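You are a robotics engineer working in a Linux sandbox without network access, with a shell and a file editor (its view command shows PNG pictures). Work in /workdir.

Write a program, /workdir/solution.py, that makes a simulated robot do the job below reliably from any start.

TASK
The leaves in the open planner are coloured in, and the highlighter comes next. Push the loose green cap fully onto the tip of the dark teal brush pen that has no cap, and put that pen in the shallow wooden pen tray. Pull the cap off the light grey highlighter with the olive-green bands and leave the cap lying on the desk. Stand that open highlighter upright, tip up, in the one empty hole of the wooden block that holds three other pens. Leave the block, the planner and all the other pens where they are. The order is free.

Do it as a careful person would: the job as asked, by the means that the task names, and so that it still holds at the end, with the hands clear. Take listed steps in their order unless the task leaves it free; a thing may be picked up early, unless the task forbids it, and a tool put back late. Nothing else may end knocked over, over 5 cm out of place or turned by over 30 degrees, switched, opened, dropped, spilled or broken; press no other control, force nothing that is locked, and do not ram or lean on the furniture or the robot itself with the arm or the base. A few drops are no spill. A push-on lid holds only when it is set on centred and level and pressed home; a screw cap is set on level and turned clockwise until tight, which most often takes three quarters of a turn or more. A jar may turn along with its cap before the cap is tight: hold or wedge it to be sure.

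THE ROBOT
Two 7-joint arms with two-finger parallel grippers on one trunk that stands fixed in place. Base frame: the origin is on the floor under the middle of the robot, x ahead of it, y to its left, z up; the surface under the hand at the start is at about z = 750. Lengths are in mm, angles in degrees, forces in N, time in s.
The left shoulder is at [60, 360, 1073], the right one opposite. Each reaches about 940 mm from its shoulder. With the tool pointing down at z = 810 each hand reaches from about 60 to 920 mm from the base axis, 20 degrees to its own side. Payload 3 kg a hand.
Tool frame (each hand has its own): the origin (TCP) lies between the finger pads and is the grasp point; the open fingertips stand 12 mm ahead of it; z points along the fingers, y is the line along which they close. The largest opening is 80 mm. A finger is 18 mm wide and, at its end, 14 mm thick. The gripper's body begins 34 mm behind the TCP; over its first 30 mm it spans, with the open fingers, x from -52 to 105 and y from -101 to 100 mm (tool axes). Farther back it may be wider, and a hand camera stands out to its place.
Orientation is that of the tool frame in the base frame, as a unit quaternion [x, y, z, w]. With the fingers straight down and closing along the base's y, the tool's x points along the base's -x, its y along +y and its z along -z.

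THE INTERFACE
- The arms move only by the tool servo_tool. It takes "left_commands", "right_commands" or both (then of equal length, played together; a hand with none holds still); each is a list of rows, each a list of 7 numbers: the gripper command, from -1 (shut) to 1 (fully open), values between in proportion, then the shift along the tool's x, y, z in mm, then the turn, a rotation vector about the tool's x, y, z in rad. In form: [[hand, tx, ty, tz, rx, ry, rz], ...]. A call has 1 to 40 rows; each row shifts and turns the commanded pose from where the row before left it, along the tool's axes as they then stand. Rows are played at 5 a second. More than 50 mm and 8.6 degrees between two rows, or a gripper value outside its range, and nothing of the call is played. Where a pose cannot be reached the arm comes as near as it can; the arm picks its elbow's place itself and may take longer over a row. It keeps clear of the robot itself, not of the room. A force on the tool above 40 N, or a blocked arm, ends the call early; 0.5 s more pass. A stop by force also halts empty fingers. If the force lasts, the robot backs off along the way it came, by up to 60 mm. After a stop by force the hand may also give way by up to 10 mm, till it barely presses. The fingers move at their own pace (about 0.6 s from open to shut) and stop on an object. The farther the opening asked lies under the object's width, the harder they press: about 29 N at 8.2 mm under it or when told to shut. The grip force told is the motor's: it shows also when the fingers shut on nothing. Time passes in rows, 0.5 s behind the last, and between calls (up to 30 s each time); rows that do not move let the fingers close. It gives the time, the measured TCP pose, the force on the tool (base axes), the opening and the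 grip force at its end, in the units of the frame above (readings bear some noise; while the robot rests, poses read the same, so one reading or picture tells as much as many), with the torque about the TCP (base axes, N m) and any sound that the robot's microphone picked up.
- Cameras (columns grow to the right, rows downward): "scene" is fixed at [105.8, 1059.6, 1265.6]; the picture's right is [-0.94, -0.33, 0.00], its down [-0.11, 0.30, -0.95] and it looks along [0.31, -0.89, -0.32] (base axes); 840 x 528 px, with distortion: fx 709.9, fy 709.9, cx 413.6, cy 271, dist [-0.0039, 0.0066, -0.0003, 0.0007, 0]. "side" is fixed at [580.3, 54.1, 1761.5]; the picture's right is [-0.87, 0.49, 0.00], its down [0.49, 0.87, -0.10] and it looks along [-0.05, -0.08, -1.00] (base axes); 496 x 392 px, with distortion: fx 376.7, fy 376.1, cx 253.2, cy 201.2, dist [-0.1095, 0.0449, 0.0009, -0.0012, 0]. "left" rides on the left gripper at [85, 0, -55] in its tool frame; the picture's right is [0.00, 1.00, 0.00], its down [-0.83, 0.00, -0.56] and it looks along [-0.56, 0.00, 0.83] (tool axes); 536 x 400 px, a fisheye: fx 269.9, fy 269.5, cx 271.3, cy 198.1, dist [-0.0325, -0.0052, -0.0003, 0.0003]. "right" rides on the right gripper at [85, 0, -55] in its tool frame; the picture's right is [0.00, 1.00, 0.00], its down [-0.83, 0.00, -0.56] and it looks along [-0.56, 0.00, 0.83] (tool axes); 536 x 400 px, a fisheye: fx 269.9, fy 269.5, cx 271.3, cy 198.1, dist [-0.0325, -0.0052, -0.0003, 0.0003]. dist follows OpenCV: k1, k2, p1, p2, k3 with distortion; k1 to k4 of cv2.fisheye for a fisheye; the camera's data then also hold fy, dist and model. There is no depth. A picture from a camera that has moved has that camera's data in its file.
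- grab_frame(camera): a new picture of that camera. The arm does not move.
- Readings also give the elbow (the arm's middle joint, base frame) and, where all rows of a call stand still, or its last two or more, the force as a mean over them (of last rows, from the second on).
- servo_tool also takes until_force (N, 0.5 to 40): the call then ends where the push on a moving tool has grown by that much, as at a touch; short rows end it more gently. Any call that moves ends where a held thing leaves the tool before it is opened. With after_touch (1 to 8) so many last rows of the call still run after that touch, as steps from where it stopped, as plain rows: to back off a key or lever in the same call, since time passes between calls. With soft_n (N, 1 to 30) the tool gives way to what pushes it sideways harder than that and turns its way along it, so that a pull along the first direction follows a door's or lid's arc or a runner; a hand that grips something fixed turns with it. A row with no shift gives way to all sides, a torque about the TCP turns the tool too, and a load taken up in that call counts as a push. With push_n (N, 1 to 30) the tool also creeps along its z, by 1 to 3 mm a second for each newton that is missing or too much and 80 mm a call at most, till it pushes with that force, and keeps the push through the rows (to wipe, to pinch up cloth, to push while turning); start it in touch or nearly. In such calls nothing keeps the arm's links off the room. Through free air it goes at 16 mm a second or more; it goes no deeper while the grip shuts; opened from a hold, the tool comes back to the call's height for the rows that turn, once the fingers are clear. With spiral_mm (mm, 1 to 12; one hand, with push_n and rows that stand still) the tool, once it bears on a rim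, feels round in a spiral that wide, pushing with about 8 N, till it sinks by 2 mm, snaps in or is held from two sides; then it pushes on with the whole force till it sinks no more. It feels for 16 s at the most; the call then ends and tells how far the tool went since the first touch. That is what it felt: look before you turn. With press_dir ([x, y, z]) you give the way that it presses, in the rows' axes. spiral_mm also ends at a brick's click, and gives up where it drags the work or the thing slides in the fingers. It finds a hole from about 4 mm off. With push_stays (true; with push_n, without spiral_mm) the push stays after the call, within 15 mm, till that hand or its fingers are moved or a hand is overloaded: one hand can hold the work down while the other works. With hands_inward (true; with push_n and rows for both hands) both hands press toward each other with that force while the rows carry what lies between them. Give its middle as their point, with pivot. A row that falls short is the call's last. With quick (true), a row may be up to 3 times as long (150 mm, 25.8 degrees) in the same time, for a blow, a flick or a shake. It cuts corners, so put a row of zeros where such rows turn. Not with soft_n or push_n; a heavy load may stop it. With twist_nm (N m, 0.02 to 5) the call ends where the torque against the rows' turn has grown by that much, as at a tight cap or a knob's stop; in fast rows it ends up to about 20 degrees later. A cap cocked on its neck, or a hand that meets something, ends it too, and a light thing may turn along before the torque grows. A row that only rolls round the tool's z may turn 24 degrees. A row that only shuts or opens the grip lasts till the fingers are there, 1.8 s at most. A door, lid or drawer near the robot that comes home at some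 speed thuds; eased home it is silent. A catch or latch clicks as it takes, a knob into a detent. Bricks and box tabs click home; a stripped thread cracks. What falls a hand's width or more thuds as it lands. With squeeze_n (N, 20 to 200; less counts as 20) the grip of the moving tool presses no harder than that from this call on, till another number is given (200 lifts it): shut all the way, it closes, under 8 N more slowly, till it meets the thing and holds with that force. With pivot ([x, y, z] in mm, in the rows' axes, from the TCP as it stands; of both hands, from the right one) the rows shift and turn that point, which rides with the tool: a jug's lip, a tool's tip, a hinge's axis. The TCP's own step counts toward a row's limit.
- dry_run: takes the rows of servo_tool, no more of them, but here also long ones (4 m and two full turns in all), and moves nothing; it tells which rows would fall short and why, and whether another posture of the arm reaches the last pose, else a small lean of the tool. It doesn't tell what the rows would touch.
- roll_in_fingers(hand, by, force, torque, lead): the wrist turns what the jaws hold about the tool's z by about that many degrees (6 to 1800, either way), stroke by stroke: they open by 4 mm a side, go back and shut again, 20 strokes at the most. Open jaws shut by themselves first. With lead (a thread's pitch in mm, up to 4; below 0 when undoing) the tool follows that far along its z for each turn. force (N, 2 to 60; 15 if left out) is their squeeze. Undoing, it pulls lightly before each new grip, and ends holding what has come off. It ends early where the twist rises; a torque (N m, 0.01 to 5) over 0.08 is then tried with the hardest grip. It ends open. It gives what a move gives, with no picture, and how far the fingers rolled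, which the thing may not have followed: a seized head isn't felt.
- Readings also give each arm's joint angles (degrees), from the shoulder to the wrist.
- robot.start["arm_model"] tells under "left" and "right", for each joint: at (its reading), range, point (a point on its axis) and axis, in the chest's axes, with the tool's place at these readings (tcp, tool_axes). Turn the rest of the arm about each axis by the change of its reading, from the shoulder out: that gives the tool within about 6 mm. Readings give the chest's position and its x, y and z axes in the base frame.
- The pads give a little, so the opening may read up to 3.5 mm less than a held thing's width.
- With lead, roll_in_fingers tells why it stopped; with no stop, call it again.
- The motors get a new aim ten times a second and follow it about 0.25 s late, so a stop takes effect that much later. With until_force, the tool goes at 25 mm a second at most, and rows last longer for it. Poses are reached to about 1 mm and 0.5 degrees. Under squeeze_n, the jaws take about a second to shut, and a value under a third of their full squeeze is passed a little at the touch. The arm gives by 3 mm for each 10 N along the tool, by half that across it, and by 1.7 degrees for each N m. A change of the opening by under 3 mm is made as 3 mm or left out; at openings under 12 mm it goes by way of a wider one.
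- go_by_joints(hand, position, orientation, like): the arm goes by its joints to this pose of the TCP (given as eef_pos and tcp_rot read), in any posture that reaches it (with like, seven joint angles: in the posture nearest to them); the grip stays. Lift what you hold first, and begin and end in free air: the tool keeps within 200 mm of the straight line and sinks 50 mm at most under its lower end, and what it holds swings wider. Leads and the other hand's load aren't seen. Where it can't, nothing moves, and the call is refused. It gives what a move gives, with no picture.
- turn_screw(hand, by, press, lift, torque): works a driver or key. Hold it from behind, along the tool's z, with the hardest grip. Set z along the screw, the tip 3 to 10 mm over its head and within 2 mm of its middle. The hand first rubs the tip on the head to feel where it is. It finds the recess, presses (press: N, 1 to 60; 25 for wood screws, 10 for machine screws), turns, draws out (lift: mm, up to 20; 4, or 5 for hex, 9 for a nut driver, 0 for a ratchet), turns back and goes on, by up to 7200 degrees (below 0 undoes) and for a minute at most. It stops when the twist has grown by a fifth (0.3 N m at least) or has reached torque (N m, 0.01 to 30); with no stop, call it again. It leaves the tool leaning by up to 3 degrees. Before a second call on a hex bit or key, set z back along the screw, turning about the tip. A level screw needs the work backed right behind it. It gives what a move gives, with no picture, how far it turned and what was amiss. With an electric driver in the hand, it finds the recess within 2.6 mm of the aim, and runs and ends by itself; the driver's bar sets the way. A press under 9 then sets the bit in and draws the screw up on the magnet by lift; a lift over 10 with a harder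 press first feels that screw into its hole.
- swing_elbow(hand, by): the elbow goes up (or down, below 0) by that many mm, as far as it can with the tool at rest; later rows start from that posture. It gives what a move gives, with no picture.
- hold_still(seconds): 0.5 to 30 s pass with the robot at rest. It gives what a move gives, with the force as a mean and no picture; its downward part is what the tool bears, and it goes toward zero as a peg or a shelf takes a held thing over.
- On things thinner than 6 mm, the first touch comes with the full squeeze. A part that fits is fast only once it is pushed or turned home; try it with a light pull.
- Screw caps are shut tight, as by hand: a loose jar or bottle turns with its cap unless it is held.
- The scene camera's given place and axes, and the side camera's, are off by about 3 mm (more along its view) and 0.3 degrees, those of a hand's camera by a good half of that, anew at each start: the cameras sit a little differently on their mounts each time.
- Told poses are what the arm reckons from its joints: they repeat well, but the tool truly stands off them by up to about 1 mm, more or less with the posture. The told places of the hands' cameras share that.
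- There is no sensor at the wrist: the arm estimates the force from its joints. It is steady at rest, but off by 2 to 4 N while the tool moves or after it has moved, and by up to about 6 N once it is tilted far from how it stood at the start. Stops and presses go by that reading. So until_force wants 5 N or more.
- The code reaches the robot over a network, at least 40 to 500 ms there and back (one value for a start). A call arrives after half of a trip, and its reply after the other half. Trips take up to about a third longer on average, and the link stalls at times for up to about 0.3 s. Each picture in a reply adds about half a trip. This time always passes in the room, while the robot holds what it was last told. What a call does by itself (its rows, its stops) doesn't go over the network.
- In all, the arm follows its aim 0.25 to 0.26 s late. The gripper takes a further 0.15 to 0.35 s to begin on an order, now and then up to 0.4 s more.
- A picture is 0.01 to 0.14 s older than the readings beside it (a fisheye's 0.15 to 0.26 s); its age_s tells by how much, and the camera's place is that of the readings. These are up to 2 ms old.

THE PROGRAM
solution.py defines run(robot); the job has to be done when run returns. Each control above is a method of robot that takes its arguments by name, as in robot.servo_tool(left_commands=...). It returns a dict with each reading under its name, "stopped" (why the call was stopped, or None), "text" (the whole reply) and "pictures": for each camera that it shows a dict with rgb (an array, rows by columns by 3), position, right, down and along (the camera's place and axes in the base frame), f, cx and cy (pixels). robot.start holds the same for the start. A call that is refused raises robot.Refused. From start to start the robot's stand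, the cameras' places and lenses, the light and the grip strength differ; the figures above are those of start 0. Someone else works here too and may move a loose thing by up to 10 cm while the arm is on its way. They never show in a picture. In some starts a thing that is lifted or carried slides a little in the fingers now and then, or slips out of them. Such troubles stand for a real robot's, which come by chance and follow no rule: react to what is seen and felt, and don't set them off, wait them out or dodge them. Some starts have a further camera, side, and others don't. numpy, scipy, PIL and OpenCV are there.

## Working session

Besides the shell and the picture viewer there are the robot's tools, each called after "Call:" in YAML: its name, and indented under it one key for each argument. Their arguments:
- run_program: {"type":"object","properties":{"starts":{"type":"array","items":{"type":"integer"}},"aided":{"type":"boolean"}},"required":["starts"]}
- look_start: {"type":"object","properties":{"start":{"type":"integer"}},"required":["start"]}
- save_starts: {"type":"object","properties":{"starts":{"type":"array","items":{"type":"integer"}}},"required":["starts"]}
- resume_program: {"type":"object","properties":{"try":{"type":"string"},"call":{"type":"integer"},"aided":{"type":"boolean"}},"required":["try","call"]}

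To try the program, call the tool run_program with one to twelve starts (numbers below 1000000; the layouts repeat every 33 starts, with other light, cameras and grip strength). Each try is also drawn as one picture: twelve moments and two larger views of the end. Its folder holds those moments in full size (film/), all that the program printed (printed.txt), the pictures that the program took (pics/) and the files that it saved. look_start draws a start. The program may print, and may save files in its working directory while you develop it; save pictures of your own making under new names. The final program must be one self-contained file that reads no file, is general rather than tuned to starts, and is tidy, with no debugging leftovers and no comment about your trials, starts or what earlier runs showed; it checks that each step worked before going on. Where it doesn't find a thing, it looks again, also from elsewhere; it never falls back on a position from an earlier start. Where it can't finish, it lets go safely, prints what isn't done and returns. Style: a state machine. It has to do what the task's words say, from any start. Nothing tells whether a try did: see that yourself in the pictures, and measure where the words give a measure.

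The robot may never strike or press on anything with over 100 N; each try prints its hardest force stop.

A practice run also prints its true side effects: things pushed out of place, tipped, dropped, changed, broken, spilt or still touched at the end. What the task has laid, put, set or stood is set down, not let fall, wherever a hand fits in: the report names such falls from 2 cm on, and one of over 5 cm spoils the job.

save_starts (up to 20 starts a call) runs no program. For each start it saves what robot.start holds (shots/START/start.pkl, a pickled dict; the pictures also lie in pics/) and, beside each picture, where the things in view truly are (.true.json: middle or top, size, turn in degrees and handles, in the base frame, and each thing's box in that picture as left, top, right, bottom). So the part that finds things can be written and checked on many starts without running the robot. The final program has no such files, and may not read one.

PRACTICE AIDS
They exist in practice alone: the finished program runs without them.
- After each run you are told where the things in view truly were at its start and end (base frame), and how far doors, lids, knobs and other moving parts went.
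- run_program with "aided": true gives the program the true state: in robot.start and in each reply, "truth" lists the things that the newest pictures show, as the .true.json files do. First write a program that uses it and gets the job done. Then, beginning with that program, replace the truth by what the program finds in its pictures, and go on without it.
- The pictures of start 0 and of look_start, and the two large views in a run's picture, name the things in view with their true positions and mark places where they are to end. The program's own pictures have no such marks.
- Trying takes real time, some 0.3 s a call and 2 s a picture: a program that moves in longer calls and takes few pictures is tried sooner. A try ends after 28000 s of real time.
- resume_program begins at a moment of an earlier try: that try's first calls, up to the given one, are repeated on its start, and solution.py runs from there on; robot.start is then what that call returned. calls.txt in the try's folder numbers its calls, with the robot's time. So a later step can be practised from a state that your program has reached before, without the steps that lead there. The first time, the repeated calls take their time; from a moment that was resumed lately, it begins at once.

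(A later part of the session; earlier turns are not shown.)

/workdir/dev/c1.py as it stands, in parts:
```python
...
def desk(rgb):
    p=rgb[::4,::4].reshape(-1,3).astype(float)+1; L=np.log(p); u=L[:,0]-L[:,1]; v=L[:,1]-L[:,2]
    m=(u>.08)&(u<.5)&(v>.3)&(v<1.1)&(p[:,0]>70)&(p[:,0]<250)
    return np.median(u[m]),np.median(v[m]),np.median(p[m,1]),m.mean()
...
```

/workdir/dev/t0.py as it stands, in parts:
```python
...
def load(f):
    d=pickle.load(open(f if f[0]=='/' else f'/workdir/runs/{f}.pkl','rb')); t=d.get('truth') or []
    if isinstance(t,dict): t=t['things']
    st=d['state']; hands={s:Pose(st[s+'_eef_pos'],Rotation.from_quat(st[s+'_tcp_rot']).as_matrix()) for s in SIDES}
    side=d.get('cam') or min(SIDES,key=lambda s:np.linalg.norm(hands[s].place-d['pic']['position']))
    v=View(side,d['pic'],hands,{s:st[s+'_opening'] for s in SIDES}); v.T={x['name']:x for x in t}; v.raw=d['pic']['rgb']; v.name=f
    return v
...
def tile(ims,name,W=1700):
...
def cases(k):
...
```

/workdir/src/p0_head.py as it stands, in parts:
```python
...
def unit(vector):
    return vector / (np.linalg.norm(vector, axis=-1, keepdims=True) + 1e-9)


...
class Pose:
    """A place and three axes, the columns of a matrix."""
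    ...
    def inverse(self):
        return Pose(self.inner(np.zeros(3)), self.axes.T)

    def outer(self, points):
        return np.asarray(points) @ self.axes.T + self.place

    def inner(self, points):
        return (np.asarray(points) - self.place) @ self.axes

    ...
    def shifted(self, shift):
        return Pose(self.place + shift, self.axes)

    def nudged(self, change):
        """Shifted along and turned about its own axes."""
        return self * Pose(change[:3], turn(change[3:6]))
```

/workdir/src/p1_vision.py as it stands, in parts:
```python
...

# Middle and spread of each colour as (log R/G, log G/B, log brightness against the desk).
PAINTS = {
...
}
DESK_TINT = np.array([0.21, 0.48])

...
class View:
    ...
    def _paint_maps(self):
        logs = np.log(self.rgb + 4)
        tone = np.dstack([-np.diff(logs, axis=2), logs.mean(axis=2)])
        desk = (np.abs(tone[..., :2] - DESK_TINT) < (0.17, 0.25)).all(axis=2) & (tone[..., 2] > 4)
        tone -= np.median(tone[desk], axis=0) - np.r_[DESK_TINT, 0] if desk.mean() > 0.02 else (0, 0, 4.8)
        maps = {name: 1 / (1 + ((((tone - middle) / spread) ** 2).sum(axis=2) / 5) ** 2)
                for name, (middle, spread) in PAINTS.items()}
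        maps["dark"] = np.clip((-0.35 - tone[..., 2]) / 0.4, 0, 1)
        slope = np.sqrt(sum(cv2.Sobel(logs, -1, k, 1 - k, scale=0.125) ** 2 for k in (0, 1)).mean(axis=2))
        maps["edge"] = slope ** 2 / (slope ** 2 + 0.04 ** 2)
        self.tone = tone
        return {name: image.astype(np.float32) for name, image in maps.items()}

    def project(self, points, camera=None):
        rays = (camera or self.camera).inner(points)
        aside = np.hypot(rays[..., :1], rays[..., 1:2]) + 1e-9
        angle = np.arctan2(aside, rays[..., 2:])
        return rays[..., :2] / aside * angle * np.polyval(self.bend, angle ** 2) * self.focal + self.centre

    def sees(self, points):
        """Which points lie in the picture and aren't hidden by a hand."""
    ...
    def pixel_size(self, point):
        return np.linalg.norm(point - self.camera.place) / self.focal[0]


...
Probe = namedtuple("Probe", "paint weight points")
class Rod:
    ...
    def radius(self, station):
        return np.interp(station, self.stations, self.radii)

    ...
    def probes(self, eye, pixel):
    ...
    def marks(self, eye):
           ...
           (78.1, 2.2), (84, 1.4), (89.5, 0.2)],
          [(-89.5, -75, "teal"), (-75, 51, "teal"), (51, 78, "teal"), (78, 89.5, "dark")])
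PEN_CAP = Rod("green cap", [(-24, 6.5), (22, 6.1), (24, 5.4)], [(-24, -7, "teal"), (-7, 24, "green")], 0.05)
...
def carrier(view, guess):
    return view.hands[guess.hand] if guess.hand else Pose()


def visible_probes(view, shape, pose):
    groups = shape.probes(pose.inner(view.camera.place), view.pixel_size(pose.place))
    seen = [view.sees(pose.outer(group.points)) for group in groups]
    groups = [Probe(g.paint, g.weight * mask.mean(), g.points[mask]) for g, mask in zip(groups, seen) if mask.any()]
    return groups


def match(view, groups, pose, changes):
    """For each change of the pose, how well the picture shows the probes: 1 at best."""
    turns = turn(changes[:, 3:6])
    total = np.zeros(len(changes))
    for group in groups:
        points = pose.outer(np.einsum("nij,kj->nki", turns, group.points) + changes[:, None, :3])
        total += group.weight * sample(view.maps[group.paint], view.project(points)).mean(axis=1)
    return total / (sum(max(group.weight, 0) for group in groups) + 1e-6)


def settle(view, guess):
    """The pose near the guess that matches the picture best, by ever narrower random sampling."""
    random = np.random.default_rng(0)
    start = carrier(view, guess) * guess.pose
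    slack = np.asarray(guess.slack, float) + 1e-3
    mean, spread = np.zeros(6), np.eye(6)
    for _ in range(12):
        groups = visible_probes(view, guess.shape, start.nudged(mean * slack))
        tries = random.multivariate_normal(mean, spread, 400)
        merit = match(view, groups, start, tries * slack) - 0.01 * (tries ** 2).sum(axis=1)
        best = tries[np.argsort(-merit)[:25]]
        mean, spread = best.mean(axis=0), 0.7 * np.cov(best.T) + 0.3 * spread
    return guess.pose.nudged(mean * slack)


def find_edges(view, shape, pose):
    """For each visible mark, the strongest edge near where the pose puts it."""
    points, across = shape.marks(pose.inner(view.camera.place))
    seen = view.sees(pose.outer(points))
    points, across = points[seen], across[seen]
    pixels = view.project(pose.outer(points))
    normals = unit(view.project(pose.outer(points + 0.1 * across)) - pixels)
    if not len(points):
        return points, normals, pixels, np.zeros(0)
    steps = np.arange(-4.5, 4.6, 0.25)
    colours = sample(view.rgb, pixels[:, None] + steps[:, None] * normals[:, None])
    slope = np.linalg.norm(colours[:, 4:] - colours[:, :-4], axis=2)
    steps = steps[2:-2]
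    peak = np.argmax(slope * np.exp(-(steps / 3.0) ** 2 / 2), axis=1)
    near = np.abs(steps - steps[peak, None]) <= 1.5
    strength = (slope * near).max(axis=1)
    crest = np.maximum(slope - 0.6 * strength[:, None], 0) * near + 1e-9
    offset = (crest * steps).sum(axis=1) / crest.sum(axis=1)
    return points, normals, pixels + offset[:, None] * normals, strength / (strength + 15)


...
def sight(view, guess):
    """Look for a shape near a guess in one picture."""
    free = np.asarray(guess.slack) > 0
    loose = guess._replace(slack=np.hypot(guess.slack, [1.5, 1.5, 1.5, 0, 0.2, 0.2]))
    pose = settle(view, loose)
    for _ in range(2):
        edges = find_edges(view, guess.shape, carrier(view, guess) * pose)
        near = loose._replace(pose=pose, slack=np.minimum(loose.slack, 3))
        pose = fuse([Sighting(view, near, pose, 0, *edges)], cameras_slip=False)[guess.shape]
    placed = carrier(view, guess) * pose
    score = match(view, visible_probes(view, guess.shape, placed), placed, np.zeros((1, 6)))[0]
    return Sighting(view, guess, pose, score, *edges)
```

View /workdir/view/a.png

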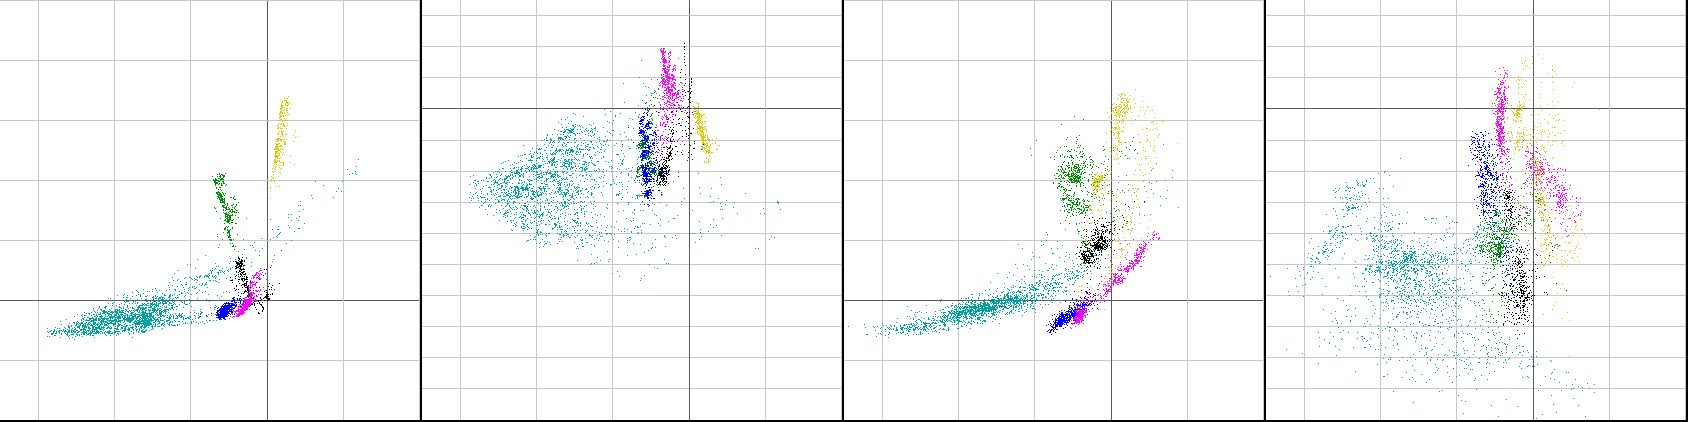

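```bash
cd /workdir/src; python3 - <<'E'
s=open('p1_vision.py').read()
a=s.index("# Middle and spread"); b=s.index("DESK_TINT =")
s=s[:a]+'''# The range of each paint in log R/G, log G/B and log brightness against the desk.
PAINTS = {
    "teal": ((-1.0, -0.19), (-0.2, 0.14), (-2.4, -0.05)),
    "green": ((-0.22, -0.07), (0.19, 0.6), (-1.7, 0.1)),
    "brush": ((-0.1, 0.02), (0.03, 0.3), (-1.6, -0.3)),
    "grey": ((-0.09, 0.08), (-0.1, 0.18), (-0.65, 0.3)),
    "band": ((-0.05, 0.08), (0.33, 0.85), (-1.3, 0.3)),
    "slate": ((-0.16, -0.04), (-0.12, 0.06), (-1.1, -0.15)),
    "wood": ((0.15, 0.34), (0.32, 0.8), (-1.0, 0.45)),
    "dark": ((-1.0, 1.0), (-1.0, 1.5), (-9.0, -0.7)),
}
PAINT_FADE = np.array([0.08, 0.1, 0.3])
'''+s[b:]
a=s.index("        maps = {name: 1 / (1"); b=s.index("        slope = np.sqrt(sum(")
s=s[:a]+'''        maps = {}
        for name, ranges in PAINTS.items():
            low, high = np.transpose(ranges)
            maps[name] = np.clip(1 - np.maximum(low - tone, tone - high) / PAINT_FADE, 0, 1).prod(axis=2)
'''+s[b:]
s=s.replace('(78, 89.5, "dark")','(78, 89.5, "brush")')
a=s.index("def visible_probes"); b=s.index("def match(")
s=s[:a]+'''def visible(view, guess, pose, points):
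    """A held thing lies midway between the pads, wherever the camera's error seems to put it."""
    if guess.hand:
        pose = Pose(pose.place * [1, 0, 1], pose.axes)
    return view.sees((carrier(view, guess) * pose).outer(points))


def visible_probes(view, guess, pose):
    placed = carrier(view, guess) * pose
    groups = guess.shape.probes(placed.inner(view.camera.place), view.pixel_size(placed.place))
    seen = np.split(visible(view, guess, pose, np.vstack([group.points for group in groups])),
                    np.cumsum([len(group.points) for group in groups]))
    return [Probe(g.paint, g.weight * mask.mean(), g.points[mask]) for g, mask in zip(groups, seen) if mask.any()]


'''+s[b:]
s=s.replace("visible_probes(view, guess.shape, start.nudged(mean * slack))","visible_probes(view, guess, guess.pose.nudged(mean * slack))")
s=s.replace('''def find_edges(view, shape, pose):
    """For each visible mark, the strongest edge near where the pose puts it."""
    points, across = shape.marks(pose.inner(view.camera.place))
    seen = view.sees(pose.outer(points))
    points, across = points[seen], across[seen]
    pixels = view.project(pose.outer(points))
    normals = unit(view.project(pose.outer(points + 0.1 * across)) - pixels)
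''','''def find_edges(view, guess, pose):
    """For each visible mark, the strongest edge near where the pose puts it."""
    placed = carrier(view, guess) * pose
    points, across = guess.shape.marks(placed.inner(view.camera.place))
    seen = visible(view, guess, pose, points)
    points, across = points[seen], across[seen]
    pixels = view.project(placed.outer(points))
    normals = unit(view.project(placed.outer(points + 0.1 * across)) - pixels)
''')
s=s.replace("find_edges(view, guess.shape, carrier(view, guess) * pose)","find_edges(view, guess, pose)")
s=s.replace("    free = np.asarray(guess.slack) > 0\n","")
s=s.replace('''    placed = carrier(view, guess) * pose
    score = match(view, visible_probes(view, guess.shape, placed), placed, np.zeros((1, 6)))[0]''','''    score = match(view, visible_probes(view, guess, pose), carrier(view, guess) * pose, np.zeros((1, 6)))[0]''')
open('p1_vision.py','w').write(s)
E
cd ../dev; cat > t3.py <<'E'
from t0 import *
R={};X={}
for k in(6,7,8,10):
    line=[]
    for v,g in cases(k):
        f=v.name.split('/')[1]
        if f in('j0L','j2L','ovR') or (f=='j0R' and g.shape is PEN_CAP): continue
        s=sight(v,g);P=carrier(v,g)*s.pose
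        line.append(f'{f}:{s.score:.2f},{(g.pose.inverse()*s.pose).place[2]:.1f}')
        pix=v.project(P.outer(s.points)); side=np.abs(np.abs(unit(s.points*[0,1,1])@unit(P.inner(v.camera.place)*[0,1,1])))<.1
        d=np.where(side[:,None],unit(s.points*[0,1,1]),[1,0,0])
        sc=np.linalg.norm(v.project(P.outer(s.points+.1*d))-pix,axis=1)*10
        off=((s.pixels-pix)*s.normals).sum(1)/sc
        for p,o,sd,c,w in zip(s.points,off,side,sc,s.weights):
            if c>1.8 and w>.3: (R if sd else X).setdefault(g.shape.name,{}).setdefault(round(p[0]/(1.5 if p[0]>36 else 6))*(1.5 if p[0]>36 else 6) if sd else round(p[0],1),[]).append(o)
    print(' '.join(line))
for n in('brush pen','green cap','highlighter','open highlighter'):
    print(n,'side',' '.join(f'{s:g}:{np.median(o):.2f}' for s,o in sorted(R[n].items())))
    print('   axial',' '.join(f'{s:g}:{np.median(o):.2f}' for s,o in sorted(X[n].items())))
E
python3 t3.py
```

```text
pen_far:0.94,1.6 pen_near:0.96,2.6 cap_far:0.98,0.6 cap_near:0.99,-1.4 hl_far:0.90,5.1 hl_near:0.85,0.8 lay1:0.94,-2.0 tray3:0.96,-1.5 pen_held:0.71,6.1 cap_held:0.76,0.2 hl_held:0.90,0.7 j0R:0.64,1.3 j1R:0.64,1.6 j1R:0.98,1.1 j2R:0.64,1.7 j2R:0.97,1.8 j5R:0.56,-3.8 tray2:0.85,-2.1 u0L:0.83,2.3 u0R:0.65,-1.3 b0L:0.75,2.2 b2L:0.80,-0.9 b2R:0.73,-2.5 lay0:0.85,-3.1
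pen_far:0.96,2.6 pen_near:0.97,2.5 cap_far:0.99,2.3 cap_near:0.99,3.0 hl_far:0.90,6.0 hl_near:0.87,4.1 lay1:0.91,-3.2 tray3:0.98,-1.5 pen_held:0.80,6.0 cap_held:0.88,1.7 hl_held:0.89,2.3 j0R:0.66,0.4 j1R:0.66,0.1 j1R:0.99,2.1 j2R:0.66,0.1 j2R:0.70,4.7 j5R:0.67,-2.2 tray2:0.75,0.9 u0L:0.84,3.8 u0R:0.59,0.5 b0L:0.70,1.6 b2L:0.78,0.9 b2R:0.78,0.7 lay0:0.82,-3.3
pen_far:0.93,2.3 pen_near:0.96,1.9 cap_far:0.99,2.4 cap_near:0.98,2.5 hl_far:0.91,3.7 hl_near:0.92,1.6 lay1:0.85,-2.6 tray3:0.92,-1.9 pen_held:0.85,3.8 cap_held:0.83,1.2 hl_held:0.90,2.4 j0R:0.67,0.6 j1R:0.65,0.7 j1R:0.98,1.7 j2R:0.66,0.7 j2R:0.99,2.8 j5R:0.55,-4.8 tray2:0.80,5.8 u0L:0.85,3.2 u0R:0.61,0.5 b0L:0.69,2.3 b2L:0.73,0.4 b2R:0.80,3.6 lay0:0.89,-0.9
pen_far:0.96,2.3 pen_near:0.96,0.9 cap_far:0.99,1.6 cap_near:0.99,2.5 hl_far:0.89,6.3 hl_near:0.86,2.3 lay1:0.82,-5.5 tray3:0.98,1.4 pen_held:0.74,3.2 cap_held:0.85,1.0 hl_held:0.93,1.8 j0R:0.68,-1.0 j1R:0.68,-1.1 j1R:0.90,4.3 j2R:0.67,-0.4 j2R:0.76,4.5 j5R:0.63,3.3 tray2:0.79,1.0 u0L:0.84,1.8 u0R:0.64,0.1 b0L:0.71,0.9 b2L:0.72,-0.1 b2R:0.77,-0.9 lay0:0.85,-1.7
brush pen side -24:0.07 -18:0.05 -12:0.02 -6:-0.04 0:-0.06 6:-0.04 12:0.23 18:0.01 24:-0.33 30:-0.39 36:-0.02 37.5:0.00 39:-0.02 40.5:-0.04 42:0.01 43.5:-0.03 45:0.02 46.5:0.09 48:0.06 49.5:0.06 54:0.08 55.5:-0.05 57:-0.05 58.5:-0.06 60:-0.13 61.5:0.01 63:0.17 64.5:0.07 66:-0.15 67.5:-0.18 69:-0.08 70.5:-0.01 72:-0.01 73.5:-0.03 75:0.01 76.5:-0.04 81:0.29 82.5:0.28 84:0.20 85.5:0.23 87:0.21 88.5:0.15
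   axial 78:-0.18 89.5:0.02
green cap side -24:0.10 -18:0.14 -12:0.08 -6:0.06 0:0.35 6:0.31 12:0.30 18:0.25 24:0.23
   axial -24:-0.01 -7:-0.02 24:0.18
highlighter side -42:0.05 -36:-0.03 -30:-0.20 -24:-0.43 -18:-0.30 -12:0.74 -6:0.47 0:0.12 6:0.03 12:-0.47 18:-0.03 24:0.05 30:0.10 36:0.02 37.5:0.28 39:0.29 40.5:0.24 42:0.31 43.5:0.33 45:0.23 46.5:0.27 48:0.26 49.5:0.23 51:0.22 52.5:0.23 54:0.24 55.5:0.26 57:0.25 58.5:0.30 60:0.18 61.5:0.19 63:0.23 64.5:0.17 66:0.06 67.5:0.18 69:0.18 70.5:0.14 72:0.14
   axial 19:-0.10 24.5:-0.04 28:0.03 33.5:0.12 38:-0.72 74:-0.01
open highlighter side -48:-0.48 -42:-0.35 -36:-0.29 -30:-0.49 -24:-0.41 -18:-0.41 -12:-0.14 -6:0.55 0:0.57 24:0.12 30:-0.00 36:0.02 40.5:-0.21 42:-0.20 43.5:-0.13 45:-0.09 46.5:0.12 48:0.30 49.5:0.29 51:0.29 55.5:0.25 57:0.21 58.5:0.19 60:0.22
   axial 28:-0.05 33.5:-0.20 53:1.68 62:1.10
```

```bash
cd /workdir/dev; cat > t4.py <<'E'
from t0 import *
from scipy.sparse import lil_matrix
NAME={PEN:('sage brush pen',),PEN_CAP:('sage pen cap',),MARKER:('olive highlighter',),CAPPED_MARKER:('olive highlighter',)}
obs=[];inst={};par={}
def idx(key,n,sig):
    if key not in par: par[key]=(len(SIG),n); SIG.extend(np.broadcast_to(sig,n))
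    a,n=par[key]; return np.arange(a,a+n)
SIG=[]
KN={PEN:[-89,-45,0,50,52,62,63.5,77,79,84,89.5],PEN_CAP:[-24,0,24],MARKER:[-62,-52,37,39,45,52,54,62],CAPPED_MARKER:[-62,-52,37,39,74]}
for k in map(int,sys.argv[1:]):
    for v,g in cases(k):
        f=v.name.split('/')[1]
        if g.shape not in NAME or f in('j0L','j2L','ovR') or (f=='j0R' and g.shape is PEN_CAP): continue
        s=sight(v,g)
        key=(k,NAME[g.shape],g.hand,f[0] if g.hand and f[0] in 'jub' else '' if not g.hand else 'h')
        if key not in inst: inst[key]=[s.pose,[]]
        t=v.T.get(NAME[g.shape][0])
        if t: inst[key][1].append(carrier(v,g).inner(t['centre']))
        eye=(carrier(v,g)*s.pose).inner(v.camera.place)
        side=np.abs(unit(s.points*[0,1,1])@unit(eye*[0,1,1]))<.1
        kn=KN[g.shape]; B=np.array([np.interp(s.points[:,0],kn,e) for e in np.eye(len(kn))]).T
        ir=idx(('r',g.shape.name),len(kn),0.6)
        ia=np.array([idx(('a',g.shape.name,round(p[0]) if abs(p[0])>.1 else 0),1,1.5)[0] if not sd else -1 for p,sd in zip(s.points,side)])
        obs.append((s,key,side,B,ir,ia,idx(key,6,[3,3,3,0,3,3]),idx(('cam',k,v.side),6,CAMERA_SLACK[:6]),idx(('tool',k,f[:3]),3,0.6)))
SIG=np.array(SIG)
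def res(x):
    y=x*SIG;out=[x]
    for s,key,side,B,ir,ia,ip,ic,it in obs:
        P=s.points+np.where(side[:,None],unit(s.points*[0,1,1])*(B@y[ir])[:,None],np.outer(y[ia],[1,0,0]))
        pose=carrier(s.view,s.guess)*inst[key][0].nudged(y[ip]); cam=s.view.camera.nudged(y[ic])
        if s.guess.hand!=s.view.side: cam=cam.shifted(y[it])
        off=((s.view.project(pose.outer(P),cam)-s.pixels)*s.normals).sum(1)
        out.append(np.where(side,.6,1.5)*s.weights*np.sign(off)*np.sqrt(soft**2*np.log1p((off/soft)**2))/.7)
    for key,(p,T) in inst.items():
        if T: out.append((p.nudged(y[idx(key,6,0)]).place-np.mean(T,0))/(0.7 if key[2] else 0.35))
    return np.concatenate(out)
x=np.zeros(len(SIG))
for soft in(5,.7): x=least_squares(res,x,max_nfev=12).x
y=x*SIG
for key,(a,n) in par.items():
    if key[0]=='r':
        sh=[s for s in KN if s.name==key[1]][0]; print(key,[f'{s:g}:{sh.radius(s)+d:.2f}' for s,d in zip(KN[sh],y[a:a+n])])
    if key[0]=='cam': print(key,y[a:a+n])
print([f'{key[1][:6]} {key[2]}:{y[a]:+.2f}' for key,(a,n) in sorted((kv for kv in par.items() if kv[0][0]=='a'))])
for key,(p,T) in inst.items():
    if key[2] and key[3]!='h': q=p.nudged(y[idx(key,6,0)]); print(key[0],key[1][0][-6:],key[3],q.place,Rotation.from_matrix(q.axes).as_rotvec(degrees=True)[1:],np.mean(T,0) if T else '')
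E
time python3 t4.py 6 7 8 10
```

```text
('r', 'brush pen') ['-89:4.43', '-45:5.00', '0:5.03', '50:5.06', '52:4.21', '62:4.25', '63.5:4.39', '77:2.68', '79:2.35', '84:1.60', '89.5:0.36']
('cam', 6, 'right') [ 0.61  1.28  1.1  -0.14 -0.72 -0.48]
('r', 'green cap') ['-24:6.87', '0:6.52', '24:5.47']
('cam', 6, 'left') [ 1.31  2.06  1.46  0.09 -0.12 -0.19]
('r', 'highlighter') ['-62:4.10', '-52:5.36', '37:5.49', '39:5.77', '74:5.54']
('r', 'open highlighter') ['-62:4.10', '-52:5.11', '37:5.61', '39:4.35', '45:4.38', '52:3.66', '54:2.06', '62:1.68']
('cam', 7, 'right') [-2.89  0.51  0.06  0.03  0.37  0.36]
('cam', 7, 'left') [-1.1   2.   -0.2   0.02 -0.12 -0.2 ]
('cam', 8, 'right') [-0.7   0.56 -0.01  0.01  0.37  0.1 ]
('cam', 8, 'left') [-0.88  1.91  0.57  0.11  0.18  0.16]
('cam', 10, 'right') [ 0.33  0.67  1.01 -0.07  0.    0.17]
('cam', 10, 'left') [ 0.63  1.88  0.8   0.04  0.13 -0.01]
['brush  -90:+1.22', 'brush  78:-0.45', 'brush  90:-0.35', 'green  -24:-1.01', 'green  -7:-1.28', 'green  24:-1.73', 'highli -62:-0.96', 'highli -59:-0.30', 'highli 10:+0.49', 'highli 15:+0.47', 'highli 19:+0.08', 'highli 24:+0.01', 'highli 28:+0.06', 'highli 34:-0.04', 'highli 38:-0.98', 'highli 74:-0.58', 'open h -62:+0.08', 'open h -59:-1.11', 'open h 10:+0.95', 'open h 15:+1.05', 'open h 19:+0.50', 'open h 24:+0.57', 'open h 28:+0.50', 'open h 34:+0.40', 'open h 53:+2.37', 'open h 62:+2.47']
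6 sh pen j [-36.33   0.09   5.77] [ 0.14 -0.07] [-35.24  -0.49   5.51]
6 en cap j [-4.98 -0.14  7.63] [-0.22 -0.35] [-5.19 -0.56  7.75]
6 ighter u [-16.63  -0.1    7.24] [-0.23  0.05] [-17.46   0.19   6.21]
6 ighter b [-16.83  -0.49   7.19] [0.1  0.11] [-18.01   0.23   6.38]
7 sh pen j [-36.31  -0.03   5.6 ] [1.11 0.15] [-36.4   -0.55   5.63]
7 en cap j [-3.56 -0.54  7.93] [2.84 0.37] [-4.  -0.5  7.8]
7 ighter u [-17.11   0.91   7.53] [ 0.64 -0.25] [-17.31  -0.2    6.98]
7 ighter b [-17.84   0.91   7.27] [-0.22 -0.14] [-17.83  -0.1    6.57]
8 sh pen j [-36.33   0.37   6.35] [ 1.36 -0.17] [-36.39   0.16   6.41]
8 en cap j [-4.28 -0.12  8.16] [1.95 0.06] [-4.9   0.1   8.15]
8 ighter u [-17.64   0.77   7.86] [-0.03 -0.12] [-18.2   0.4   7.1]
8 ighter b [-18.8    0.55   7.98] [-0.36  0.12] [-18.9    0.23   6.97]
10 sh pen j [-34.78  -1.01   5.8 ] [1.14 0.23] [-34.51  -0.     5.88]
10 en cap j [-6.43  0.33  7.77] [4.14 0.98] [-6.15  0.2   7.35]
10 ighter u [-16.98  -0.28   6.57] [ 0.17 -0.23] [-17.38  -0.71   6.45]
10 ighter b [-17.21  -0.09   6.45] [-0.04 -0.15] [-17.88   0.27   6.49]
real	3m4.521s
user	2m54.020s
sys	0m5.242s
```

```bash
cd /workdir/dev; cat > t5.py <<'E'
from t0 import *
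ims=[]
for f in('011_start6/tray1','011_start10/tray1','011_start8/ovL'):
    v=load(f); ims.append(v.raw[:,:,::-1].copy())
for f in('011_start6/tray1','011_start10/tray1','011_start8/ovL'):
    v=load(f); ims.append((np.dstack([v.maps['edge'],v.maps['edge'],np.maximum(v.maps['edge'],.35*v.maps['wood'])])*255).astype(np.uint8))
for f,b in(('011_start6/b2R',(170,60,330,230)),('011_start10/b2R',(170,60,330,230)),('011_start10/b0L',(250,150,410,320)),('011_start7/b1L',(130,150,290,320)),('011_start10/ovL',(190,20,350,190))):
    v=load(f); ims.append(cv2.resize(v.raw[b[1]:b[3],b[0]:b[2],::-1],None,fx=2,fy=2,interpolation=cv2.INTER_CUBIC))
tile(ims,'a',1620)
E
python3 t5.py
```

```text
(no output)
```

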